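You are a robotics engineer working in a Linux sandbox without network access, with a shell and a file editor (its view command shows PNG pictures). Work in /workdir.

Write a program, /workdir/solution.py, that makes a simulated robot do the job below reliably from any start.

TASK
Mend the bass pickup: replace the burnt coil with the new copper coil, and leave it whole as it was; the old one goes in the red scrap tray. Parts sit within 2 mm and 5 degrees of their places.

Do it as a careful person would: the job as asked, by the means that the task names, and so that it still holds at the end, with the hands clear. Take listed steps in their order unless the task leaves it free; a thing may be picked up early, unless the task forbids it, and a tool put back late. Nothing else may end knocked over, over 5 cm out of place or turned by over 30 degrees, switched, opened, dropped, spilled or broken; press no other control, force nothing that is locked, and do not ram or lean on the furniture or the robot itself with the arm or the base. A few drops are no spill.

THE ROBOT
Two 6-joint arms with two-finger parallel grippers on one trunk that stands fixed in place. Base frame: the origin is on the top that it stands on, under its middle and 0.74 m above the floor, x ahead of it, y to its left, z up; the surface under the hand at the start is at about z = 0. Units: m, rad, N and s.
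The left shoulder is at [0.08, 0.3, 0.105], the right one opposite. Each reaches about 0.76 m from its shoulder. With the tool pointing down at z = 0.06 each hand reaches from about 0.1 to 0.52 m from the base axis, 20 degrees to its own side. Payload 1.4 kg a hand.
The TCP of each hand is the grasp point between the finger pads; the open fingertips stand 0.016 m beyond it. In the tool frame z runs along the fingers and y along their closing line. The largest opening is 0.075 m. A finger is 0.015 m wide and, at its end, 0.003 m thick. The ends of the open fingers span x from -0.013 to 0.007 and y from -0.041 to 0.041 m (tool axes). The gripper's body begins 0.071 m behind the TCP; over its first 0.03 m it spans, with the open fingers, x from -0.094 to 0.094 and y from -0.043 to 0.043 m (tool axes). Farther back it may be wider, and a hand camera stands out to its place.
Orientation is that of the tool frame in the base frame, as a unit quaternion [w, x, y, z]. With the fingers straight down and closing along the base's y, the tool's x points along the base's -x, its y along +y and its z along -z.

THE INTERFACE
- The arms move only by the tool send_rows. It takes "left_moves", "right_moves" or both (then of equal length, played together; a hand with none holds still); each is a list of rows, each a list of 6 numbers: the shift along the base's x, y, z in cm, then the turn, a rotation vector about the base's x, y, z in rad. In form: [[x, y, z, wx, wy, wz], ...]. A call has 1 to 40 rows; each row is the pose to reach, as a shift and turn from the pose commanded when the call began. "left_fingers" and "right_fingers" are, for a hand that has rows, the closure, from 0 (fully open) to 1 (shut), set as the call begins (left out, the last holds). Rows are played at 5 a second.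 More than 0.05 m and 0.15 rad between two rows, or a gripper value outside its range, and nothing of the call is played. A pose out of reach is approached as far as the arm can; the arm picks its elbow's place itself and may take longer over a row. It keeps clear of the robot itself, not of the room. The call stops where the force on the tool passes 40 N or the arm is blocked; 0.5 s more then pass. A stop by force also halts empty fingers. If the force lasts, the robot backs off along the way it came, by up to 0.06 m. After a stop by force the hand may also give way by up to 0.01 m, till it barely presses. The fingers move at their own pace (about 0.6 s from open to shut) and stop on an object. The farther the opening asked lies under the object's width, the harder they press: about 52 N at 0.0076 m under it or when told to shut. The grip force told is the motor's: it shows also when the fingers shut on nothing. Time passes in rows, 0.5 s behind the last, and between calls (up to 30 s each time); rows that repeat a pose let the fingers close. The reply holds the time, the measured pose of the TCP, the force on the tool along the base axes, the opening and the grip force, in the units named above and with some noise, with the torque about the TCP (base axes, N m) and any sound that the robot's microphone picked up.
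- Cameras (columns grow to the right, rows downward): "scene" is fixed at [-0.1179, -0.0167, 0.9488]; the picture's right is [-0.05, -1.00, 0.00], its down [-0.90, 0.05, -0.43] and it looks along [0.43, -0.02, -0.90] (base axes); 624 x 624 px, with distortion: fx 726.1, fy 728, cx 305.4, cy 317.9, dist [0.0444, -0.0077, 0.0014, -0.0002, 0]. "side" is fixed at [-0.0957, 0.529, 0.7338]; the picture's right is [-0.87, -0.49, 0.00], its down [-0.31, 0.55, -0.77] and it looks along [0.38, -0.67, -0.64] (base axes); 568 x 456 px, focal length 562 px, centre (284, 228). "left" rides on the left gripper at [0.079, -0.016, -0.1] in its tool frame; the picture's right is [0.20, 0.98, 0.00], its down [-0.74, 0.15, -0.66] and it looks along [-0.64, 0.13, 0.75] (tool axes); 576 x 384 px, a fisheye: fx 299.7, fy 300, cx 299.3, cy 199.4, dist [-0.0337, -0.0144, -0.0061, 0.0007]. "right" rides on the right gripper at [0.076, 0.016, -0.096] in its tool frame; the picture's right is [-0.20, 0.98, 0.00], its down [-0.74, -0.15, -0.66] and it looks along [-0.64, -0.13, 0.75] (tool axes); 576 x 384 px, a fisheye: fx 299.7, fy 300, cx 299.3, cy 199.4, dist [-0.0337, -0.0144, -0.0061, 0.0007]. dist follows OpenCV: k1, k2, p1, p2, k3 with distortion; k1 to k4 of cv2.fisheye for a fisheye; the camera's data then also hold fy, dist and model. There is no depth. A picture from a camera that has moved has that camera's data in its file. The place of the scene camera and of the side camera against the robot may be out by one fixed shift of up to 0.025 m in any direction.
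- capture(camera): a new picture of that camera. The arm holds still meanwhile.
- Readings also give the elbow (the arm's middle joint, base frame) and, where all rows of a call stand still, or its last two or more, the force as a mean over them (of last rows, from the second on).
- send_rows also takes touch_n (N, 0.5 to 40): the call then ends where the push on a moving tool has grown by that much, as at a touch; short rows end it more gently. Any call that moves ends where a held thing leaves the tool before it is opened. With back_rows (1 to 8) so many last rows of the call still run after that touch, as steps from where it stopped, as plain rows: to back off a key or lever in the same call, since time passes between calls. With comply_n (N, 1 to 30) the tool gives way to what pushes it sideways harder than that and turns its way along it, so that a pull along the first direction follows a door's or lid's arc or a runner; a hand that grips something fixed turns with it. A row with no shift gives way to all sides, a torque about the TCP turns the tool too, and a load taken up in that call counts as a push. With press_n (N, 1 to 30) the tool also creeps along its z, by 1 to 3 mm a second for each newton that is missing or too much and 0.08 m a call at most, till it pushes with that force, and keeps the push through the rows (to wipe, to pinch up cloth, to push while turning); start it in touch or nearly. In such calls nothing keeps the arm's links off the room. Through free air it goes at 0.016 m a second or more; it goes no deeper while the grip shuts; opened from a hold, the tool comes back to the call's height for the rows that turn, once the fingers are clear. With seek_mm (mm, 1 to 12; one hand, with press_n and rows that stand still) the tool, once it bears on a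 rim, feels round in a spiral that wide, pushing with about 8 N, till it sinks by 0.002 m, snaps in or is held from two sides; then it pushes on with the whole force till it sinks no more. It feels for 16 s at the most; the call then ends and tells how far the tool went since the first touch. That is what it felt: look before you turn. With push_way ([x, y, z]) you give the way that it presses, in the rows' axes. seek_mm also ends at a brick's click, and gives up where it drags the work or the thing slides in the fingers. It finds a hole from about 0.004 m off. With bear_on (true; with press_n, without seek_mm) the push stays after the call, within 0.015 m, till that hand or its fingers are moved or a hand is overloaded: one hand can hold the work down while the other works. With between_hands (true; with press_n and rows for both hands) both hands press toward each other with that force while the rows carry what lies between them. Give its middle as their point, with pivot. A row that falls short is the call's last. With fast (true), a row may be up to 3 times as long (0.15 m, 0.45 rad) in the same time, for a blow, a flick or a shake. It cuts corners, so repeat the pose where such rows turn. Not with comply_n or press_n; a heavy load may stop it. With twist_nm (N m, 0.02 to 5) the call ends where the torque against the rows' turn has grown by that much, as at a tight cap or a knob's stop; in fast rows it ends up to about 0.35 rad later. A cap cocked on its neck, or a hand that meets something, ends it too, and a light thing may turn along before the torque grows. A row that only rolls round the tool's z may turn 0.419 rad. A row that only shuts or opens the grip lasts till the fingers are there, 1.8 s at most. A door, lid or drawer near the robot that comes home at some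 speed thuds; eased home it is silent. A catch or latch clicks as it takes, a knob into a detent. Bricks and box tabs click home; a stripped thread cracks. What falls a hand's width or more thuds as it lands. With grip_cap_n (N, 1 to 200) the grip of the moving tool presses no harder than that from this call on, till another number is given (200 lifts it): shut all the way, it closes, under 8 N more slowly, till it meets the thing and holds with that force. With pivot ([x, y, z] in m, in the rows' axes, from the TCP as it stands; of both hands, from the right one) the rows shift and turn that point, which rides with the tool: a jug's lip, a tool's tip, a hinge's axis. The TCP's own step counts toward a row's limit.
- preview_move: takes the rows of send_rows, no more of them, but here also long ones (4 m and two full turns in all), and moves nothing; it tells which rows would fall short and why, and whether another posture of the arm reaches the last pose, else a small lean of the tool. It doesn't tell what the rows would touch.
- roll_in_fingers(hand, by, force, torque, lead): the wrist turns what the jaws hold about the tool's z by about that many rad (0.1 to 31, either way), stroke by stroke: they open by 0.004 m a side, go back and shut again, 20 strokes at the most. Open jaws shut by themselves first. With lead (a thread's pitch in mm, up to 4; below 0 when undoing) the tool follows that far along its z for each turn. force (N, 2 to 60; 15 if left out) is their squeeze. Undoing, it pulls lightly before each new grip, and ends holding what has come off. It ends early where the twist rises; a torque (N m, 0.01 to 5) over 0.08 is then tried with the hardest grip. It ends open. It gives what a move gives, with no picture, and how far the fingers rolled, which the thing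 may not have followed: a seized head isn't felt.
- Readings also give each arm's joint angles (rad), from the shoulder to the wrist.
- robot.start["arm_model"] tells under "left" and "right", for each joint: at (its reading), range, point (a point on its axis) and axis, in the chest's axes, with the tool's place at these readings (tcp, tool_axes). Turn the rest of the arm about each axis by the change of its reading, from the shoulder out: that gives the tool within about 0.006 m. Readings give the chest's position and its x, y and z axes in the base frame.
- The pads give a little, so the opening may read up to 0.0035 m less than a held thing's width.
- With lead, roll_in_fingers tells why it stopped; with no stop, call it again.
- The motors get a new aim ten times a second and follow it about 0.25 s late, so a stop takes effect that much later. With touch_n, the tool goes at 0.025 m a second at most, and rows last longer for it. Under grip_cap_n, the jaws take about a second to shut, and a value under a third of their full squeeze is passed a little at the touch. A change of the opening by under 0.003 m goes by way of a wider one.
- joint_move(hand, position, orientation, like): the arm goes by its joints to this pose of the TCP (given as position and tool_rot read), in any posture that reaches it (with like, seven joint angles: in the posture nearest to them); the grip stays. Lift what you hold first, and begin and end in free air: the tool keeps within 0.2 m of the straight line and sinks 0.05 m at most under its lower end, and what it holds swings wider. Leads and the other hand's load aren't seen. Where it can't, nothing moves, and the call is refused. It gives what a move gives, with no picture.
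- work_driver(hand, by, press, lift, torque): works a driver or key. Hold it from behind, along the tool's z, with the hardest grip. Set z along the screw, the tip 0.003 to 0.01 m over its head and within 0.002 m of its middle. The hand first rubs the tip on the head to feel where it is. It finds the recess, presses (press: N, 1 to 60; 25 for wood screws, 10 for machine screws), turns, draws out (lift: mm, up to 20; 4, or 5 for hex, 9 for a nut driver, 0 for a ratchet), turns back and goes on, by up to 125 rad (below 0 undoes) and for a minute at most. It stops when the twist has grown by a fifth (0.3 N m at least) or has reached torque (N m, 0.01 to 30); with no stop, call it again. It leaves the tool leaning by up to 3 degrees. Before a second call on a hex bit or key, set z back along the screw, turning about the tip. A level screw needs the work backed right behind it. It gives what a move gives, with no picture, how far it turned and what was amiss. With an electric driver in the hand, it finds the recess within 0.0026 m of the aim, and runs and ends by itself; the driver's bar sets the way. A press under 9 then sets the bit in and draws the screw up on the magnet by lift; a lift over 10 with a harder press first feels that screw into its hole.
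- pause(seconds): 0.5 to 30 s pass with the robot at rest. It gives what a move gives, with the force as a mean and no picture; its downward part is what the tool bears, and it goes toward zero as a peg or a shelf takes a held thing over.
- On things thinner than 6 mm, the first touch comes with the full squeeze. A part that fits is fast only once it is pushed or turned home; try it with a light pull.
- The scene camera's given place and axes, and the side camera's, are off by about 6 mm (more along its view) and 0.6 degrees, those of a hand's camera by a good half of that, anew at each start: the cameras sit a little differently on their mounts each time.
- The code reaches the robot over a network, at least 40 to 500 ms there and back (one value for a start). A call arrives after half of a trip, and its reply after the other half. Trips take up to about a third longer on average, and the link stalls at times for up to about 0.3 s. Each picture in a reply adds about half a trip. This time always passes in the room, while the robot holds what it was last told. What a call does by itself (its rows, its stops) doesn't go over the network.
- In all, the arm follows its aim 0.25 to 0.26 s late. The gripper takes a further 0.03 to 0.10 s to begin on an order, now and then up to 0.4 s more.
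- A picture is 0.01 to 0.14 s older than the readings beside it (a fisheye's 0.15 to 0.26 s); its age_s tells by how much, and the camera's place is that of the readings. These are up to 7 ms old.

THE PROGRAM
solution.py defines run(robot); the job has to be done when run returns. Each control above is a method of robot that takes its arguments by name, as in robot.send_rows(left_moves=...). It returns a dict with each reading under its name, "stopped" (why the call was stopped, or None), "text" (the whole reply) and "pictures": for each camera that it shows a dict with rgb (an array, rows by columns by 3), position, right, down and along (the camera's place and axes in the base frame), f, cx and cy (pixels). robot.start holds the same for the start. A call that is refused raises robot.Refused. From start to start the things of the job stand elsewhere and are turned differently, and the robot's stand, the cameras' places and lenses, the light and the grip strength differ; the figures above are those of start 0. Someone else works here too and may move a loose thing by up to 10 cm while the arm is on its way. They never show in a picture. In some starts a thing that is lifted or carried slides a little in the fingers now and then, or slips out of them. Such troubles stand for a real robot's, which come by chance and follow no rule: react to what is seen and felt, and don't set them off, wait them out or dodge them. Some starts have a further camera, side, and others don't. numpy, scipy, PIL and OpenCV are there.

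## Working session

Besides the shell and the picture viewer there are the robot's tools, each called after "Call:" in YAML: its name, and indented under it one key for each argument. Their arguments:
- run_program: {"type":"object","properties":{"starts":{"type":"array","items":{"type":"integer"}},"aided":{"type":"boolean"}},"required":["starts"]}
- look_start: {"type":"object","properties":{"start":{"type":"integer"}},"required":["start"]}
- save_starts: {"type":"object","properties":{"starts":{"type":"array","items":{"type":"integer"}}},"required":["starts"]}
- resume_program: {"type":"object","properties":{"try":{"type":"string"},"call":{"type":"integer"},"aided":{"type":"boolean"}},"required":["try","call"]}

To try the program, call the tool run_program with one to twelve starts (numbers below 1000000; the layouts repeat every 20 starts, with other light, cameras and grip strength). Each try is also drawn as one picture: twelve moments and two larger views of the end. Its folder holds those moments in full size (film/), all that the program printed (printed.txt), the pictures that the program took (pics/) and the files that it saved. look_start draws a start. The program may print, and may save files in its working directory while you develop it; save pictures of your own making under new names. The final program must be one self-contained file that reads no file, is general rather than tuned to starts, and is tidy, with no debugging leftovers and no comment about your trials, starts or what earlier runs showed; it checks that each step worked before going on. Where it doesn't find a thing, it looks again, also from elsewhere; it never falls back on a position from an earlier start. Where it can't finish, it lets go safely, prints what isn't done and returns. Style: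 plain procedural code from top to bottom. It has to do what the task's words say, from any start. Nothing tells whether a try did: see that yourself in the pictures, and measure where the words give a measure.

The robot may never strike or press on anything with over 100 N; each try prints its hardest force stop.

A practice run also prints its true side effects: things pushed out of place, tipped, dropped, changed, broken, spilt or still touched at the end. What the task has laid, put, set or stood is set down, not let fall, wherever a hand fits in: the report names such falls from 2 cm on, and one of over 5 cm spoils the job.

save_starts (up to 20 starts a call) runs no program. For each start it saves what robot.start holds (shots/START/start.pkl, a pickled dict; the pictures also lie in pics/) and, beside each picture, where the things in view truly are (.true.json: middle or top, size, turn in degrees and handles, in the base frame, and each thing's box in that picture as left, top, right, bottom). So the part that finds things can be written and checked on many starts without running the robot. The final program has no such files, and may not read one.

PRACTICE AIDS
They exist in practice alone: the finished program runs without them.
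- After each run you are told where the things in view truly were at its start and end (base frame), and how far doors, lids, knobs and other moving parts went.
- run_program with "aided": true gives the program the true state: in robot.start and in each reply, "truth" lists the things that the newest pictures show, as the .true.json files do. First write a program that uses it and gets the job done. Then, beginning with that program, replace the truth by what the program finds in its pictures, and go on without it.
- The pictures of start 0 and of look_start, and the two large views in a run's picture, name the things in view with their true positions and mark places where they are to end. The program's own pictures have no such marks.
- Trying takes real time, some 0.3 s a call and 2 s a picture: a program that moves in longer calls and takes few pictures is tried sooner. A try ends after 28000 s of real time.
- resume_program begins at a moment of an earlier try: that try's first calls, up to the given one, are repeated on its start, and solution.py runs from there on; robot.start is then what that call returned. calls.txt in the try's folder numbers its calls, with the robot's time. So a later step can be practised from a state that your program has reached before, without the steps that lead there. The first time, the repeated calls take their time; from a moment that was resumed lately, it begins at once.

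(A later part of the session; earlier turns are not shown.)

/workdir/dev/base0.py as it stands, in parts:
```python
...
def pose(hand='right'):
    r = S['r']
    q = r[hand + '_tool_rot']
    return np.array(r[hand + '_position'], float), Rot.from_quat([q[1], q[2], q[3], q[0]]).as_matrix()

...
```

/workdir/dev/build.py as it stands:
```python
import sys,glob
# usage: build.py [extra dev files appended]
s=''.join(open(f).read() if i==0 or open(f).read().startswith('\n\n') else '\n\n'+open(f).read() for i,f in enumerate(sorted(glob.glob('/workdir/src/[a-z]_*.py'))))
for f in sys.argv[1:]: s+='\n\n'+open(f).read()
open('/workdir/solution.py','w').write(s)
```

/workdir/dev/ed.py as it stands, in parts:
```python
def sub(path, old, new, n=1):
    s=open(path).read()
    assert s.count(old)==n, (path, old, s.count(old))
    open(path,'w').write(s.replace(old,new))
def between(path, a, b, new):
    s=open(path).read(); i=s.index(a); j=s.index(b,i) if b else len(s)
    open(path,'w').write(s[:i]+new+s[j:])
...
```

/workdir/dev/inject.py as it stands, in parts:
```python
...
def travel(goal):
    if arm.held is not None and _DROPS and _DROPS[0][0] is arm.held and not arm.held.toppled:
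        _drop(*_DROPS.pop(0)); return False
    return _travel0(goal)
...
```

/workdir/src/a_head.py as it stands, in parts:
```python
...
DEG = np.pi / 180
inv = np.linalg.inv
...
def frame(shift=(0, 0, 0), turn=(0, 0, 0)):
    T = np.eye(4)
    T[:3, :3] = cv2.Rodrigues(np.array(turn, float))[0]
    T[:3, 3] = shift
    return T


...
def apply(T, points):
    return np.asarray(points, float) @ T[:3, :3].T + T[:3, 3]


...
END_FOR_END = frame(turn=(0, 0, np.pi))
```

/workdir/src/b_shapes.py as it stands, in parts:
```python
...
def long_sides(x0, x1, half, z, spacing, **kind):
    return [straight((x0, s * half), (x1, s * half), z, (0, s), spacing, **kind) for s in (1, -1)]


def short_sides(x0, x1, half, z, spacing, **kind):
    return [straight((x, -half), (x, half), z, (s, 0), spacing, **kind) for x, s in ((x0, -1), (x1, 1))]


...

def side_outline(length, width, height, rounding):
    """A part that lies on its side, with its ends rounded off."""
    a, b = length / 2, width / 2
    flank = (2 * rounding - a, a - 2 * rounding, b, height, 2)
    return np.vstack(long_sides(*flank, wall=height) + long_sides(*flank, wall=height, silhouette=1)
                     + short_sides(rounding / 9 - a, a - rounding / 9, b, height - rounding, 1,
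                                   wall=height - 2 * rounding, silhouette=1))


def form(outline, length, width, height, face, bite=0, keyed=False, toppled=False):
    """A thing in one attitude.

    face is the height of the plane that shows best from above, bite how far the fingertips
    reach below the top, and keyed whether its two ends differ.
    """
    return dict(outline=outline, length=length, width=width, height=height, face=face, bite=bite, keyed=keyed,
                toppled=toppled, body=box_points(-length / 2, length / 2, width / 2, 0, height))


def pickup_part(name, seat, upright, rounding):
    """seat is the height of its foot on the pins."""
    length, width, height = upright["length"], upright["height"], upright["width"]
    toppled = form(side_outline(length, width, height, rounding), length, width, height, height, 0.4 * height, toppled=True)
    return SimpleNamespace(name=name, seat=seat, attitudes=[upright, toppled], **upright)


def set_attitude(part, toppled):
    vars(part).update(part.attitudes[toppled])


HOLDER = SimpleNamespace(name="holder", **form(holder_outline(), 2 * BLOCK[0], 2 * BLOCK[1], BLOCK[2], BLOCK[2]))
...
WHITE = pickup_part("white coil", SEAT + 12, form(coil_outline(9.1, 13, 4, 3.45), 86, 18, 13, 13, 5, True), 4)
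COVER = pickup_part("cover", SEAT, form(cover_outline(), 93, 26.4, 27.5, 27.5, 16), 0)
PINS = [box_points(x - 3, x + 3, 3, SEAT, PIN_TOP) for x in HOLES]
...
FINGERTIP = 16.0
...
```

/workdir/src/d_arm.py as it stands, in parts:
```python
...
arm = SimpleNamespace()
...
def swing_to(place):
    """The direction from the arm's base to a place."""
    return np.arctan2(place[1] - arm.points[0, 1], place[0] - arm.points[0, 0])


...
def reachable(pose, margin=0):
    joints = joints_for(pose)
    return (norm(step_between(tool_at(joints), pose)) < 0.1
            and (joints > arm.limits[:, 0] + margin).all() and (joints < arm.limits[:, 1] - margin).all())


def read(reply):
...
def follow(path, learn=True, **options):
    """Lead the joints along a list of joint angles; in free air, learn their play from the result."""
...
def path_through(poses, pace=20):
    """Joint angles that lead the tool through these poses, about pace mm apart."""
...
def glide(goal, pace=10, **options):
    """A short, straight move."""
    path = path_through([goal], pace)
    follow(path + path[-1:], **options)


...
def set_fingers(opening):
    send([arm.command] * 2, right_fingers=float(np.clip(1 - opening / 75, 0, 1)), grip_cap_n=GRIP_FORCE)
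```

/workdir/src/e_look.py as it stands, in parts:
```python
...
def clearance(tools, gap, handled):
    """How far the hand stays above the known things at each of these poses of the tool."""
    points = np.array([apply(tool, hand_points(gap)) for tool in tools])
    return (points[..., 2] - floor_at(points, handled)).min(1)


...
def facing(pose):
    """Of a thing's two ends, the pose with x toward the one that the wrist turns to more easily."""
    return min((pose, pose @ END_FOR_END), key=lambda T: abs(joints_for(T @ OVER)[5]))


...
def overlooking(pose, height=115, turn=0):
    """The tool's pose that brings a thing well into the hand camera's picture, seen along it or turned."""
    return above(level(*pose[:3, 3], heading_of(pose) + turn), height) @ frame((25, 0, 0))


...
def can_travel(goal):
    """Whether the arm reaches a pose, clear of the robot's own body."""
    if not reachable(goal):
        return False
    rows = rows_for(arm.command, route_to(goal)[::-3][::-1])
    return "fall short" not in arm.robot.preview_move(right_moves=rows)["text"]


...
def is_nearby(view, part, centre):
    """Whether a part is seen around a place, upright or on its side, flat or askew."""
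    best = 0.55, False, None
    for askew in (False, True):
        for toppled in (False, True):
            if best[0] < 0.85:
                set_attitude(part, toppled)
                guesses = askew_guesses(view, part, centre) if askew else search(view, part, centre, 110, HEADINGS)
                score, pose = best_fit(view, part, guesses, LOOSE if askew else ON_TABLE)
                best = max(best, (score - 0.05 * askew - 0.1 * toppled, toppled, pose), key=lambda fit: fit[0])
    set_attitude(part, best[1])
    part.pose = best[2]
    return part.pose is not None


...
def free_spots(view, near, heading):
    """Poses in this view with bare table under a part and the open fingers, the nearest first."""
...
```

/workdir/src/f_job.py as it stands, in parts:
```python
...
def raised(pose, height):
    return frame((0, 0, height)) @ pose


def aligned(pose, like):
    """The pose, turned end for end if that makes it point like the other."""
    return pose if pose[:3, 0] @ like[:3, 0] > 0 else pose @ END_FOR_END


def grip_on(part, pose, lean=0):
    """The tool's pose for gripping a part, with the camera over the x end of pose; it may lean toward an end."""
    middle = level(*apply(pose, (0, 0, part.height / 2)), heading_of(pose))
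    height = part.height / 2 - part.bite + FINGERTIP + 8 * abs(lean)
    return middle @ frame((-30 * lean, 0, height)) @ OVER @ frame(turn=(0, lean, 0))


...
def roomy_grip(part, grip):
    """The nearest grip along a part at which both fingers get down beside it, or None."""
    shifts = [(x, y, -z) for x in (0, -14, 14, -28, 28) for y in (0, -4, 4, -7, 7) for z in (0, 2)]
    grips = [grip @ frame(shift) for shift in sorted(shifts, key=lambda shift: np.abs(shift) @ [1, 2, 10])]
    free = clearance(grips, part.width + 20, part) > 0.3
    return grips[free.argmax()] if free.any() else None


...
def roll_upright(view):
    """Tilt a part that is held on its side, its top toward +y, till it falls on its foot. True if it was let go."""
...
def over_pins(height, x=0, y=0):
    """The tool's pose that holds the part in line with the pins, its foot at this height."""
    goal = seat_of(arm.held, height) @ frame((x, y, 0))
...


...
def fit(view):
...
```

```bash
cd /workdir && cat src/f_job.py
```

```text
# ---------------------------------------------------------------- handling the parts

def raised(pose, height):
    return frame((0, 0, height)) @ pose


def aligned(pose, like):
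    """The pose, turned end for end if that makes it point like the other."""
    return pose if pose[:3, 0] @ like[:3, 0] > 0 else pose @ END_FOR_END


def grip_on(part, pose, lean=0):
    """The tool's pose for gripping a part, with the camera over the x end of pose; it may lean toward an end."""
    middle = level(*apply(pose, (0, 0, part.height / 2)), heading_of(pose))
    height = part.height / 2 - part.bite + FINGERTIP + 8 * abs(lean)
    return middle @ frame((-30 * lean, 0, height)) @ OVER @ frame(turn=(0, lean, 0))


def ways_to_grip(part, pose):
    """A part's pose and the same turned end for end, first the one in which it can go on the pins."""
    if not part.keyed:
        pose = facing(pose)
    elif HOLDER.reversed:
        pose = pose @ END_FOR_END
    return [pose, pose @ END_FOR_END]


def choose_grip(part):
    """The way and the lean in which the hand gets at a loose part clear of the robot's own body."""
    ways = ways_to_grip(part, part.pose)
    for way in ways:
        if can_travel(grip_on(part, way)):
            return way, 0
    for way in ways:
        leans = [lean for lean in np.arange(-24, 25, 4) * DEG if can_travel(grip_on(part, way, lean))]
        if leans:
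            return way, np.median(sorted(leans, key=abs)[:3])
    raise Unfinished(f"the {part.name} is out of reach")


def roomy_grip(part, grip):
    """The nearest grip along a part at which both fingers get down beside it, or None."""
    shifts = [(x, y, -z) for x in (0, -14, 14, -28, 28) for y in (0, -4, 4, -7, 7) for z in (0, 2)]
    grips = [grip @ frame(shift) for shift in sorted(shifts, key=lambda shift: np.abs(shift) @ [1, 2, 10])]
    free = clearance(grips, part.width + 20, part) > 0.3
    return grips[free.argmax()] if free.any() else None


def nudge(part):
    """Push a part that lies too close to something by one end, slantwise into the open."""
    grip = grip_on(part, facing(part.pose))
    strokes = []
    for end, side in ((1, 1), (1, -1), (-1, 1), (-1, -1)):
        ends = apply(inv(grip) @ part.pose, [(x, 0, part.height / 2) for x in (-part.length / 2, part.length / 2)])
        x, _, z = ends[(end * ends[:, 0]).argmax()]
        start = grip @ frame((x + end * 15, 0, min(z - FINGERTIP + 2, grip[2, 3] - FINGERTIP - 2)))
        strokes.append([start @ frame((-end * along, side * across, 0)) for along, across in ((0, 0), (8, 0), (25, 11), (42, 22))])
    stroke = max(strokes, key=lambda poses: np.minimum(clearance(poses, 0, part), 5).sum())
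    set_fingers(0)
    if travel(raised(stroke[0], 25)):
        follow(path_through(stroke, pace=4), learn=False)
        glide(raised(arm.tool, 25))


def held_pose():
    return arm.tool @ arm.grip


def approach_on_pins(part):
    """Hover over the top part on the pins. Returns the tool's pose to grip it, or None if it is not seen there."""
    travel(raised(grip_on(part, HOLDER.pose), PIN_TOP + 12 - part.height + part.bite))
    view = look()
    seen = recognise(view, part, [seat_of(part)], ON_PINS, 0.4) if see_holder(view) else None
    if seen is None:
        return None
    if part is WHITE and not HOLDER.known:
        HOLDER.reversed, HOLDER.known = (inv(HOLDER.pose) @ seen)[0, 0] < 0, True
    part.pose = aligned(seat_of(part), seen)
    return grip_on(part, aligned(part.pose, HOLDER.pose))


def approach_loose(part):
    """Hover over a loose part, following it if it has been moved. Returns the tool's pose to grip it, or None."""
    for _ in range(4):
        way, lean = choose_grip(part)
        travel(raised(grip_on(part, way, lean), part.bite + 20))
        view, lying = look(), abs(part.pose[2, 3]) < 4 and tilt_of(part.pose) < 3 * DEG
        seen = recognise(view, part, [part.pose], ON_TABLE if lying else LOOSE, 0.6)
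        if seen is None:
            seen = sight(view, part, part.pose[:2, 3], 110)
        if seen is None:
            return None
        moved = offset_of(way, aligned(seen, way))
        part.pose, turned = seen, seen[:3, 0] @ part.pose[:3, 0] < 0
        if norm(moved[:2]) < 8 and abs(moved[5]) < 8 * DEG and not (turned and part.keyed):
            grip = roomy_grip(part, grip_on(part, aligned(seen, way), lean))
            if grip is None:
                nudge(part)
            return grip
    return None


def take(part):
    """Grip a part and lift it clear. Returns a view of it in the hand, or None if it is not there."""
    set_fingers(part.width + 20)
    goal = approach_on_pins(part) if is_in(part, stack) else approach_loose(part)
    if goal is None:
        return None
    glide(raised(goal, part.bite + 6))
    settle(raised(goal, part.bite + 6), 2.5)
    glide(goal, pace=6, learn=False)
    settle(goal, 1.3)
    set_fingers(0)
    arm.held, arm.grip = part, inv(arm.tool) @ part.pose
    if holding():
        if is_in(part, stack):
            stack.pop()
        glide(raised(goal, max(20, headroom(goal))), pace=6, learn=False)
    if holding():
        view = look()
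        if see_held(view):
            return view
    return None


def let_go():
    part = arm.held
    part.pose, arm.held = held_pose(), None
    send([arm.joints])
    set_fingers(part.width + 20)
    glide(raised(arm.tool, part.bite + 18))


def set_down(pose):
    """Carry the part in the hand to a pose on a surface and lay it there. True if it was laid."""
    if not travel(raised(pose, 12) @ inv(arm.grip)):
        return False
    see_held(look())
    glide(raised(pose, -2) @ inv(arm.grip), pace=4, learn=False)
    if not holding() or held_pose()[2, 3] > pose[2, 3] + 5:
        return False
    let_go()
    return True


def held_by_wrong_end():
    return arm.held.keyed and (arm.grip[0, 0] < 0) != HOLDER.reversed


def lay_aside(view):
    """Lay the part near the holder, so that it can then be gripped as it goes on the pins. True if it was laid."""
    part, near = arm.held, HOLDER.pose[:2, 3]
    turns = [0]
    if held_by_wrong_end():
        near, turns = (near + arm.tool[:2, 3]) / 2, sorted(arm.joints[5] + np.array([-90, 90]) * DEG, key=abs)
    for turn in turns:
        for spot in free_spots(view, near, heading_of(held_pose()) + turn)[:150]:
            grips = spot @ inv(arm.grip), grip_on(part, ways_to_grip(part, spot)[0])
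            if all(reachable(raised(grip, 50), margin=0.1) for grip in grips):
                return set_down(spot)
    return False


def roll_upright(view):
    """Tilt a part that is held on its side, its top toward +y, till it falls on its foot. True if it was let go."""
    part, near = arm.held, HOLDER.pose[:2, 3]
    angle = np.arctan2(part.width, part.height) + 16 * DEG
    tilted = frame((0, 0, part.width / 2 * np.sin(angle) + 2), (angle, 0, 0))
    for spot in free_spots(view, near, swing_to(near) - 90 * DEG)[::3]:
        goal = level(*spot[:3, 3], swing_to(spot[:2, 3]) - 90 * DEG) @ tilted @ inv(arm.grip)
        if clearance([goal], arm.gap, part)[0] > 10 and can_travel(goal):
            if not travel(raised(goal, 12)):
                return False
            glide(goal, pace=4, learn=False)
            part.pose, arm.held = spot, None
            set_fingers(part.width + 6)
            glide(raised(goal @ frame((0, 0, -part.bite - 12)), 5), pace=3)
            travel(overlooking(spot, 95))
            return True
    return False


def park(view, lay=lay_aside):
    """Lay the part in the hand on a bare place of the table, looking around for one if need be."""
    for x, y in ((-110, 0), (0, -80), (0, 80), (110, 0), (-110, -80), (0, 0)):
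        if lay(view) or not holding():
            return
        travel(level(*apply(HOLDER.pose, (x, y, 0))[:2], 85, heading_of(HOLDER.pose)) @ OVER)
        if not holding():
            return
        view = look()
    raise Unfinished(f"there is no room for the {arm.held.name}")


def top_direction(part):
    """Where the top of a part on its side faces: toward the camera if the holes show from there."""
    travel(overlooking(part.pose, 88, 90 * DEG))
    view = look()
    seen = sight(view, part, part.pose[:2, 3], 25, LOOSE)
    pose = part.pose if seen is None else seen
    pose = pose if (inv(pose) @ view.place)[1, 3] > 0 else pose @ END_FOR_END
    along = np.arange(-38, 39.0)
    line = [[(x, part.width / 2, part.height / 2) for x in along]]
    light = colours_at(view, project(view, line, pose)).sum(-1)[0]
    holes = np.abs(along[:, None] - HOLES).min(1) < 3
    return pose[:3, 1] * (1 if np.corrcoef(light, holes)[0, 1] < -0.4 else -1)


def stand_up(part):
    top = top_direction(part)
    view = take(part)
    if view is not None:
        if held_pose()[:3, 1] @ top < 0:
            arm.grip = arm.grip @ END_FOR_END
        park(view, roll_upright)


def scrap(view):
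    """Lay the part in the hand along the middle of the tray."""
    for _ in range(4):
        if not travel(overlooking(TRAY.pose, 64)):
            return
        last, seen = TRAY.pose, sight(look(), TRAY, TRAY.pose[:2, 3], 110, least=0.5)
        if seen is None:
            need(TRAY)
            continue
        TRAY.pose = seen
        if norm(seen[:2, 3] - last[:2, 3]) < 15:
            set_down(aligned(level(*TRAY.pose[:2, 3], TRAY_FLOOR, heading_of(TRAY.pose)), held_pose()))
            return


def over_pins(height, x=0, y=0):
    """The tool's pose that holds the part in line with the pins, its foot at this height."""
    goal = seat_of(arm.held, height) @ frame((x, y, 0))
    return (goal if arm.held.keyed else aligned(goal, held_pose())) @ inv(arm.grip)


def foot_height():
    return (inv(HOLDER.pose) @ held_pose())[2, 3]


def see_both():
    view = look()
    return holding() and see_holder(view) and see_held(view)


def line_up(height):
    """Steer the part in the hand by sight till its holes are over the pins."""
    for _ in range(4):
        if not see_both():
            return False
        miss = offset_of(over_pins(height) @ arm.grip, held_pose())
        if abs(miss[0]) < 0.6 and abs(miss[1]) + 30 * abs(miss[5]) < 0.7 and abs(miss[2]) < 1.6 and norm(miss[3:5]) < 1.2 * DEG:
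            break
        settle(over_pins(height), 0.45)
    return holding()


def slide_down(part):
    """Lower the part along the pins in stages, circling where it catches. True if it went all the way."""
    for low in [*np.arange(PIN_TOP - 5, part.seat + 4, -9), part.seat - 3]:
        enough = max(low + 2.8, part.seat + 1.3)
        sway([over_pins(height) for height in np.linspace(foot_height(), low, 4)[1:]])
        if holding() and foot_height() > enough:
            circle = [(1.3 * np.cos(angle), 1.3 * np.sin(angle)) for angle in np.arange(8) * 45 * DEG]
            sway([over_pins(low - 2, x, y) for x, y in circle + [(0, 0)]])
        if not holding() or foot_height() > enough + 1.5:
            return False
    return True


def fit(view):
    """Put the part in the hand on the pins. One that is held askew or by the wrong end is laid down for a new grip."""
    part, hover = arm.held, PIN_TOP + 3
    if held_by_wrong_end() or tilt_of(arm.grip @ OVER) > 7 * DEG or abs(arm.grip[0, 3]) > 12:
        park(view)
        return
    for _ in range(4):
        if not travel(over_pins(hover + 2)) or not line_up(hover):
            return
        if slide_down(part) and see_both() and foot_height() < part.seat + 3:
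            let_go()
        if not holding():
            return
        glide(over_pins(hover + 2), pace=4, learn=False)
        if not holding():
            return


def is_parked(part):
    return not is_in(part, stack) and not part.toppled and abs(part.pose[2, 3]) < 4 and tilt_of(part.pose) < 3 * DEG


def is_scrapped(part):
    x, y, z = np.abs(apply(inv(TRAY.pose) @ part.pose, part.body)).max(0)
    return x < TRAY.length / 2 and y < TRAY.width / 2 and z < TRAY.height


def is_fitted(part):
    return is_in(part, stack) and (not part.keyed or part.pose[:3, 0] @ seat_of(part)[:3, 0] > 0)


def bring(part, put, is_there):
    """Take a part and put it away until it is seen to be there."""
    for _ in range(12):
        if part.toppled and part is not BURNT:
            stand_up(part)
        elif (view := take(part)) is not None:
            put(view)
        if holding():
            park(look())
        if arm.gap < part.width + 15:
            set_fingers(part.width + 20)
        locate(part)
        if is_there(part):
            return
    raise Unfinished(f"the {part.name} could not be brought to its place")


def withdraw(home):
    """Lay down what is still in the hand and move it clear."""
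    try:
        if holding():
            park(look())
    except Unfinished:
        if holding():
            glide(raised(arm.tool, -held_pose()[2, 3]), pace=4, learn=False, touch_n=8)
            let_go()
    set_fingers(75)
    travel(home)


def run(robot):
    start_arm(robot)
    arm.mount, arm.held = inv(arm.tool) @ given_place(robot.start["pictures"]["right"]), None
    home = raised(arm.tool, 20)
    HOLDER.pose = None
    HOLDER.reversed = HOLDER.known = False
    stack[:] = [BURNT, SCREEN, WHITE, COVER]
    steps = [(part, park, is_parked, f"lift off the {part.name}") for part in (COVER, WHITE, SCREEN)]
    steps += [(BURNT, scrap, is_scrapped, "lay the burnt coil in the scrap tray")]
    steps += [(part, fit, is_fitted, f"fit the {part.name}") for part in (COPPER, SCREEN, WHITE, COVER)]
    try:
        calibrate()
        for part in stack:
            part.pose = seat_of(part)
        need(TRAY)
        need(COPPER)
        while steps:
            bring(*steps[0][:3])
            steps.pop(0)
        print("The pickup is mended and the burnt coil is in the scrap tray.")
    except (Unfinished, robot.Refused) as reason:
        print(f"Stopped: {reason}. Not done: {', '.join(step[3] for step in steps)}.")
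    try:
        withdraw(home)
    except (Unfinished, robot.Refused) as reason:
        print(f"The hand could not be moved clear: {reason}.")
```

```bash
cd /workdir; cat dev/trace.py dev/inject.py dev/plan.py dev/ed.py dev/tr.sh dev/show.py dev/lib.py; ls runs | tail -30
```

```text
# ---- development wrapper: logs to trace.txt / trace.pkl
import pickle as _pk, functools as _ft, traceback as _tb
np.set_printoptions(precision=2,suppress=True,linewidth=220)
_T=SimpleNamespace(depth=0,calls=0,lines=[],fits=[],time=0,truth=None,views={},robot=None)
def _log(*a): _T.lines.append(f'{_T.calls:3d} '+' '*_T.depth+' '.join(str(x) for x in a))
def _p(T): return 'None' if T is None else '(%.1f %.1f %.1f h%.1f t%.1f)'%(*T[:3,3],heading_of(T)/DEG,min(tilt_of(T),np.pi-tilt_of(T))/DEG)
def _o(o): return '[%.2f %.2f %.2f | %.1f %.1f %.1f]'%(*o[:3],*(o[3:]/DEG))
def _fmt(x):
    if isinstance(x,SimpleNamespace): return getattr(x,'name','view')
    if isinstance(x,np.ndarray) and x.shape==(4,4): return _p(x)
    if isinstance(x,float): return '%.1f'%x
    if callable(x): return x.__name__
    return str(x)[:40]
class _Robot:
    def __init__(s,r): s.r=r; s.start=r.start; s.Refused=r.Refused
    def __getattr__(s,n):
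        def f(**k):
            _T.calls+=1; r=getattr(s.r,n)(**k)
            if r.get('truth'): _T.truth=r['truth']
            if n=='send_rows':
                _T.time=r['time'];_T.F=r['right_wrist_force']
                if r['stopped']: _log('STOPPED',r['stopped'])
                t=r['text'].lower()
                for w in ('sound','out of reach'):
                    if w in t: _log('TEXT',[l for l in r['text'].split('\n') if w in l.lower()]); break
            if n=='preview_move' and 'fall short' in r['text']: _log('PREVIEW',r['text'][28:130])
            if n=='capture': _T.lastpic=(_T.calls,k['camera'])
            return r
        return f
def _wrap(name,after=None):
    if name not in globals(): return
    f=globals()[name]
    @_ft.wraps(f)
    def g(*a,**k):
        if after is None: _log('>',name,*[_fmt(x) for x in a])
        _T.depth+=after is None
        try: r=f(*a,**k)
        finally: _T.depth-=after is None
        if after: after(r,*a,**k)
        elif r is not None and not isinstance(r,SimpleNamespace): _log('<',name,_fmt(r))
        return r
    globals()[name]=g
def _tr(thing):
    key={'holder':'cover','scrap tray':'red scrap','white coil':'white','steel screen':'screen'}.get(thing.name,thing.name)
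    for t in _T.truth or []:
        if key in t['name'] and thing is not HOLDER and 'centre' in t: return f"true {[round(c*1000) for c in t['centre']]} {t['yaw']} {t['tilt']}"
    return ''
_scores=[]
def _fit(r,view,thing,*a,**k): _scores.append(r[1])
def _col(r,*a,**k): _scores.append(-r-1e-9)
def _rec(r,view,thing,guesses,spread,*a,**k):
    r=r[1] if r[0]>0.3 else None
    sc=[];
    for i,v in enumerate(_scores):
        if v<0: sc.append('/'.join('%d'%(abs(x)*100) for x in _scores[max(0,i-(2 if thing.keyed else 1)):i+1]))
    _scores.clear()
    extra=''
    if r is not None and thing is not HOLDER and HOLDER.pose is not None and norm(r[:2,3]-HOLDER.pose[:2,3])<15:
        o=offset_of(HOLDER.pose,r if (inv(HOLDER.pose)@r)[0,0]>0 else r@END_FOR_END);extra='rel'+_o(o)
    if r is not None and thing is arm.held: extra+=' grip'+_o(offset_of(OVER,inv(arm.tool)@(r if (inv(arm.tool)@r)[0,0]>0 else r@END_FOR_END)))
    _log('see',thing.name+'*'*thing.toppled,'pic',view.pic[0],_p(r),' '.join(sorted(sc,key=lambda s:-max(map(int,s.split('/')[:-1]))*int(s.split('/')[-1]))[:3]),extra,_tr(thing))
    _T.fits.append(dict(pic=view.pic,thing=thing.name,toppled=thing.toppled,pose=r,guesses=list(guesses)[:3],spread=spread,place=view.place,hidden=view.hidden,bodies=bodies_near(thing,r if thing is HOLDER else None),tool=arm.tool,joints=arm.joints,gap=arm.gap,held=arm.held and arm.held.name,stack=[p.name for p in stack],holder=HOLDER.pose,truth=_T.truth))
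def _nv(r,*a): r.pic=_T.lastpic
def _sw(r,poses,*a,**k): _log('sway',_o(offset_of(poses[-1]@OVER,arm.tool@OVER)),'F',_T.F)
def _gl(r,goal,*a,**k): _log('move',_p(goal),_o(offset_of(goal@OVER,arm.tool@OVER)),'gap %.1f t %.0f'%(arm.gap,_T.time))
_wrap('fit_pose',_fit);_wrap('colour_share',_col);_wrap('best_fit',_rec);_wrap('new_view',_nv);_wrap('sway',_sw);_wrap('glide',_gl);_wrap('travel',_gl)
_wrap('set_fingers',lambda r,o:_log('fingers %.0f -> %.1f'%(o,arm.gap)))
_wrap('fit_mount',lambda r,*a:_log('mount',r[0][:3,3],'%.2f'%r[1]))
for _n in 'calibrate find take set_down park line_up slide_down fit choose_grip scrap locate bring withdraw stand_up roll_upright nudge top_direction'.split(): _wrap(_n)
_print=print
def print(*a): _log('PRINT',*a); _print(*a)
_run=run
def run(robot):
    try: _run(_Robot(robot))
    except Exception: _log(_tb.format_exc()); _print(_tb.format_exc()[-600:])
    _log('offsets',arm.offsets*1000,'play',arm.play*1000,'mount',arm.mount[:3,3])
    open('trace.txt','w').write('\n'.join(_T.lines)+'\n'); _pk.dump(_T.fits,open('trace.pkl','wb'))
# dev only: own drops to test recoveries. _PLAN: start signature -> list of faults
_travel0=travel
_DROPS=[]
def _drop(part,rel,turn):
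    """carry the held part to a pose relative to the holder and open the fingers"""
    goal=aligned(HOLDER.pose,held_pose())
    goal=frame(apply(HOLDER.pose,rel))@frame(turn=HOLDER.pose[:3,:3]@(np.array(turn)*DEG))@frame(-goal[:3,3])@goal
    _log('INJECT',part.name,rel,turn)
    _travel0(goal@inv(arm.grip))
    p=held_pose()
    set_fingers(part.width+14); glide(raised(arm.tool,15)); set_fingers(0)
    part.pose,arm.held=p,None
def travel(goal):
    if arm.held is not None and _DROPS and _DROPS[0][0] is arm.held and not arm.held.toppled:
        _drop(*_DROPS.pop(0)); return False
    return _travel0(goal)
_run1=run
def run(robot):
    _DROPS[:]=_PLAN(robot)
    _run1(robot)

def _PLAN(robot):
    t={x['name']:x for x in robot.start['truth']}
    c=tuple(round(v*1000) for v in t['copper coil']['centre'][:2])
    return {(211,-80):[],
            (217,49):[(COVER,(0,-110,22),(55,0,0)),(WHITE,(0,48,30),(0,0,0)),(COPPER,(-20,-100,18),(-60,0,0))],
            (394,-101):[(WHITE,(5,-30,45),(0,0,10)),(SCREEN,(0,-30,40),(0,0,-30)),(BURNT,(10,5,58),(0,0,8))],
            (127,14):[(COVER,(0,40,35),(0,0,0)),(SCREEN,(10,3,58),(0,0,0)),(COPPER,(-60,20,58),(0,0,30))]}.get(c,[])
def sub(path, old, new, n=1):
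    s=open(path).read()
    assert s.count(old)==n, (path, old, s.count(old))
    open(path,'w').write(s.replace(old,new))
def between(path, a, b, new):
    s=open(path).read(); i=s.index(a); j=s.index(b,i) if b else len(s)
    open(path,'w').write(s[:i]+new+s[j:])
A,B,C,D,E,F=['/workdir/src/%s.py'%n for n in 'a_head b_shapes c_vision d_arm e_look f_job'.split()]
T='/workdir/dev/trace.py'
#!/bin/bash
# tr.sh run from to [extra grep -v pattern] : compact trace
awk -v a=$2 -v b=$3 '$1>=a && $1<=b' /workdir/runs/$1/trace.txt | grep -v -E "sway|fingers [0-9]{2} ->${4:+|$4}" | sed -E 's/ +/ /g; s/ \[[-0-9. ]+\|[-0-9. ]+\] gap/ gap/; s/ pic [0-9]+//' | awk '{k=$2 $3 $4; if ($2=="PREVIEW" && k==p) next; p=k; print}' | cut -c1-${W:-150}
# show.py run out cols scale crop(x0,y0,x1,y1) pic[:thing] ...   overlays the logged fits (refit=1 refits with current models)
import sys,os
exec(open('/workdir/dev/lib.py').read())
def load(run):
    return pickle.load(open(f'{run}/trace.pkl','rb'))
def picpath(run,n):
    caps=[int(l.split()[0]) for l in open(run+'/calls.txt') if 'capture' in l]
    return sorted(p for p in glob.glob(run+'/pics/*.png') if '/000_' not in p)[caps.index(n)]
def viewof(run,f):
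    c=loadpic(picpath(run,f['pic'][0]));v=new_view(c,f['place']);v.hidden=f['hidden'];return v
TH={t.name:t for t in PARTS+[HOLDER,TRAY]}
if __name__=='__main__':
    run=glob.glob(f'/workdir/runs/{sys.argv[1]}')[0];F=load(run);ims=[];crop=tuple(map(int,sys.argv[4].split(',')))
    for a in sys.argv[5:]:
        n,_,th=a.partition(':');fs={f['thing']:f for f in F if f['pic'][0]==int(n) and th in f['thing']}
        if not fs: fs={None:[f for f in F if f['pic'][0]==int(n)][0]}
        v=viewof(run,list(fs.values())[0])
        for k,f in fs.items():
            if k and hasattr(TH[k],'attitudes'): set_attitude(TH[k],f.get('toppled',False))
        items=[] if os.environ.get('RAW') else [(TH[k],f['pose'] if f['pose'] is not None else f['guesses'][0],f['bodies']) for k,f in fs.items() if k and (f['pose'] is not None or f['guesses'])]
        ims.append(overlay(v,items,crop,float(sys.argv[3]),a))
    sheet(ims,int(sys.argv[2]))
import sys, pickle, json, glob, time
sys.path.insert(0,'/workdir/dev')
exec(''.join(open(f).read() for f in sorted(glob.glob('/workdir/src/[a-z]_*.py'))))
from u import loadpic, save
np.set_printoptions(precision=2,suppress=True,linewidth=200)
def overlay(view,items,crop=None,sc=2.5,text=''):
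    crop=crop or (0,0,*view.size)
    im=cv2.resize(view.rgb[crop[1]:crop[3],crop[0]:crop[2]].clip(0,255).astype(np.uint8),None,fx=sc,fy=sc,interpolation=cv2.INTER_CUBIC)
    for thing,pose,bodies in items:
        f=measure_edges(view,thing,pose,bodies,1.5)
        if f is None: continue
        uv=project(view,f[0],pose);miss=((uv-f[1])*f[2]).sum(1)
        for p,m,w in zip(uv,miss,f[3]):
            cv2.circle(im,tuple((((p-crop[:2]+.5)*sc-.5)*16).round().astype(int)),12,(0,255,0) if abs(m)<.7 and w>.1 else (255,0,0),-1,cv2.LINE_AA,4)
    cv2.putText(im,text,(3,14),0,.45,(255,255,0))
    return im
def sheet(ims,cols,out='/tmp/a.png'):
    ims=list(ims)
    while len(ims)%cols: ims.append(ims[0]*0)
    save(out,np.vstack([np.hstack(ims[i:i+cols]) for i in range(0,len(ims),cols)]))
005_start0
005_start2
005_start5
006_start0
006_start12
006_start17
006_start3
006_start5
006_start8
007_start2
008_start2
009_start10
010_start0
010_start1
010_start11
010_start3
010_start4
010_start8
011_start4
012_start4
013_start11
013_start2
013_start4
013_start5
013_start6
013_start7
014_start14
014_start15
014_start18
014_start6
```

```bash
cd /workdir && cat dev/mont.py; ls shots | tr '\n' ' '; ls runs/014_start14 runs/014_start14/film; python3 dev/mont.py /tmp/a.png 4 0.55 shots/{9,10,12,13,15,16,17,19}/pics/000_scene.png
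```

```text
import sys
from PIL import Image
# usage: mont.py out cols scale [crop=x0,y0,x1,y1] files...
out, cols, sc = sys.argv[1], int(sys.argv[2]), float(sys.argv[3])
fs = sys.argv[4:]; crop=None
if fs[0].startswith('crop='):
    crop=tuple(map(int,fs[0][5:].split(','))); fs=fs[1:]
ims=[Image.open(f).convert('RGB') for f in fs]
if crop: ims=[i.crop(crop) for i in ims]
ims=[i.resize((int(i.width*sc),int(i.height*sc)),Image.BICUBIC) for i in ims]
w=max(i.width for i in ims); h=max(i.height for i in ims)
W=Image.new('RGB',(w*cols,h*((len(ims)+cols-1)//cols)))
for k,i in enumerate(ims): W.paste(i,((k%cols)*w,(k//cols)*h))
W.save(out)
0 1 10 11 12 13 14 15 16 17 18 19 2 3 4 5 6 7 8 9 runs/014_start14:
calls.txt
film
film.png
pics
printed.txt
solution.py
trace.pkl
trace.txt

runs/014_start14/film:
00_0s.png
01_20s.png
02_60s.png
03_88s.png
04_123s.png
05_178s.png
06_230s.png
07_327s.png
08_414s.png
09_514s.png
10_707s.png
11_776s.png
```

View /tmp/a.png

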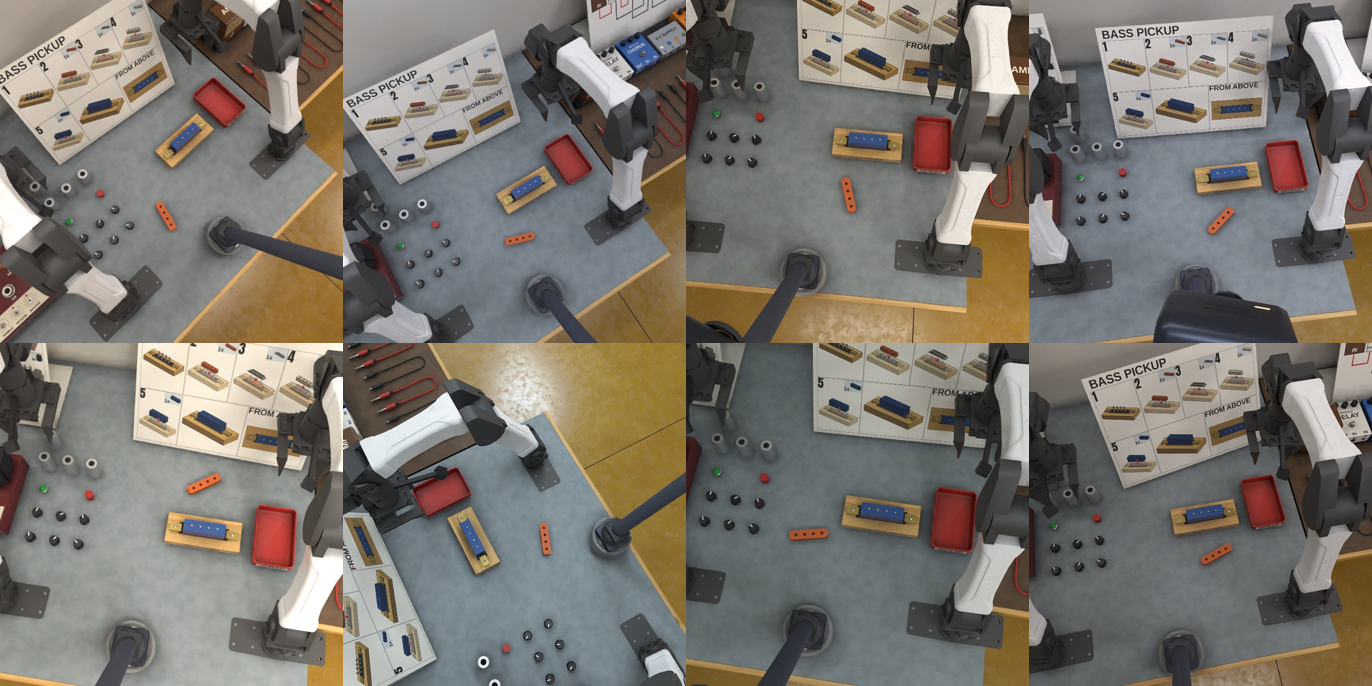

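```bash
cd /workdir && cp -r src /tmp/src_014 && cat > /tmp/e.py <<'EOF'
exec(open('dev/ed.py').read())
between(F,'def over_pins','def foot_height','''def over_pins(height, x=0, y=0):
    """The tool's pose that holds the part in line with the pins, its foot at this height."""
    ends = END_FOR_END if arm.grip[0, 0] < 0 else np.eye(4)
    return HOLDER.pose @ frame((x, y, height)) @ ends @ inv(arm.grip)


''')
between(B,'def side_outline','def form','''def side_outline(length, width, height, rounding, step):
    """A part that lies on its side, with its ends rounded off. With a known step, its silhouette is enough."""
    a, b = length / 2, width / 2
    flank = (2 * rounding - a, a - 2 * rounding, b, height, 2)
    rows = long_sides(*flank, wall=height, silhouette=1, step=step)
    rows += short_sides(rounding / 9 - a, a - rounding / 9, b, height - rounding, 1,
                        wall=height - 2 * rounding, silhouette=1, step=step)
    return np.vstack(rows if any(step) else rows + long_sides(*flank, wall=height))


''')
between(B,'def pickup_part','def set_attitude','''def pickup_part(name, seat, upright, rounding, step=(0, 0, 0)):
    """seat is the height of its foot on the pins."""
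    size = upright["length"], upright["height"], upright["width"]
    toppled = form(side_outline(*size, rounding, step), *size, size[2], 0.4 * size[2], toppled=True)
    return SimpleNamespace(name=name, seat=seat, attitudes=[upright, toppled], **upright)


''')
sub(B,'27.5, 27.5, 16), 0)','27.5, 27.5, 16), 0, (-0.8, -0.3, 0.5))')
sub(E,'''                best = max(best, (score - 0.05 * askew - 0.1 * toppled, toppled, pose), key=lambda fit: fit[0])
''','''                if pose is not None and apply(pose, part.body)[:, 2].min() > -6:
                    best = max(best, (score * (1 - 0.2 * toppled) - 0.05 * askew, toppled, pose), key=lambda fit: fit[0])
''')
between(F,'def roomy_grip','def held_pose','''def roomy_grip(part, grip):
    """The nearest grip along a part at which both fingers get down beside it, and their opening; or None."""
    options = [(x, y, -z, spare) for x in (0, -14, 14, -28, 28) for z in (0, 2)
               for y, spare in ((0, 20), (-3, 16), (3, 16), (0, 11), (-1.5, 9), (1.5, 9))]
    for *shift, spare in sorted(options, key=lambda option: np.abs(option) @ [1, 1, 10, -1.5]):
        if clearance([grip @ frame(shift)], part.width + spare, part)[0] > 0.3:
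            return grip @ frame(shift), part.width + spare
    return None


def nudge(part):
    """Push a part that lies too close to something by one end, along itself or slantwise, into the open."""
    grip = grip_on(part, facing(part.pose))
    ends = apply(inv(grip) @ part.pose, [(x, 0, part.height / 2) for x in (-part.length / 2, part.length / 2)])
    strokes = []
    for x, _, z in ends:
        start = grip @ frame((x + np.sign(x) * 15, 0, min(z - FINGERTIP + 2, grip[2, 3] - FINGERTIP - 2)))
        for along, across in ((34, 22), (34, -22), (40, 0), (70, 0), (100, 0)):
            steps = [(0, 0)] + [(8 + share * along, share * across) for share in np.linspace(0, 1, 4)]
            stroke = [start @ frame((-np.sign(x) * ahead, aside, 0)) for ahead, aside in steps]
            after = [grip @ frame((-np.sign(x) * (along + 28 * end), across * (0.5 - 0.33 * end), 0)) for end in (1, -1)]
            merit = (np.minimum(clearance(stroke, 0, part), 2).mean() - along / 200
                     + np.minimum(clearance(after, part.width + 20, part), 2).max())
            strokes.append((merit if reachable(start) and reachable(stroke[-1]) else -np.inf, stroke))
    stroke = max(strokes, key=lambda option: option[0])[1]
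    set_fingers(0)
    if travel(raised(stroke[0], 25)):
        follow(path_through(stroke, pace=4), learn=False)
        glide(raised(arm.tool, 25))
    set_fingers(part.width + 20)
    part.pose = frame(stroke[-1][:3, 3] - stroke[1][:3, 3]) @ part.pose


''')
sub(F,'''            grip = roomy_grip(part, grip_on(part, aligned(seen, way), lean))
            if grip is None:
                nudge(part)
            return grip
''','''            room = roomy_grip(part, grip_on(part, aligned(seen, way), lean))
            if room is None:
                nudge(part)
                return None
            if room[1] < arm.gap - 3:
                set_fingers(room[1])
            return room[0]
''')
between(F,'def roll_upright','def park','''def roll_upright(view):
    """Tilt a part that is held on its side, its top toward +y, till it falls on its foot. True if it was let go."""
    part, near = arm.held, HOLDER.pose[:2, 3]
    angle = np.arctan2(part.width, part.height) + 18 * DEG
    tilted = frame((0, 0, part.width / 2 * np.sin(angle)), (angle, 0, 0))
    for turn in (-90, -130, -170, -50):
        for spot in free_spots(view, near, swing_to(near) + turn * DEG)[:240:2]:
            goal = spot @ tilted @ inv(arm.grip)
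            if (reachable(raised(grip_on(part, facing(spot)), 70), margin=0.1)
                    and clearance([goal], arm.gap + 10, part)[0] > 6 and can_travel(goal)):
                if not travel(raised(goal, 10)):
                    return False
                glide(raised(goal, -8), pace=3, learn=False, touch_n=5)
                part.pose, arm.held = spot, None
                set_fingers(part.width + 10)
                glide(arm.tool @ frame((0, 0, -part.bite - 14)), pace=3)
                travel(overlooking(spot, 95))
                return True
    return False


''')
EOF
python3 /tmp/e.py && python3 dev/build.py dev/trace.py dev/inject.py dev/plan.py && python3 -c "import solution"
```

```text
(no output)
```

```bash
cd /workdir && cat > /tmp/e.py <<'EOF'
exec(open('dev/ed.py').read())
sub(F,'''    set_fingers(part.width + 20)
    part.pose = frame(stroke''','''    part.pose = frame(stroke''')
EOF
python3 /tmp/e.py && python3 dev/build.py dev/trace.py dev/inject.py dev/plan.py && python3 -c "import solution"
```

```text
(no output)
```

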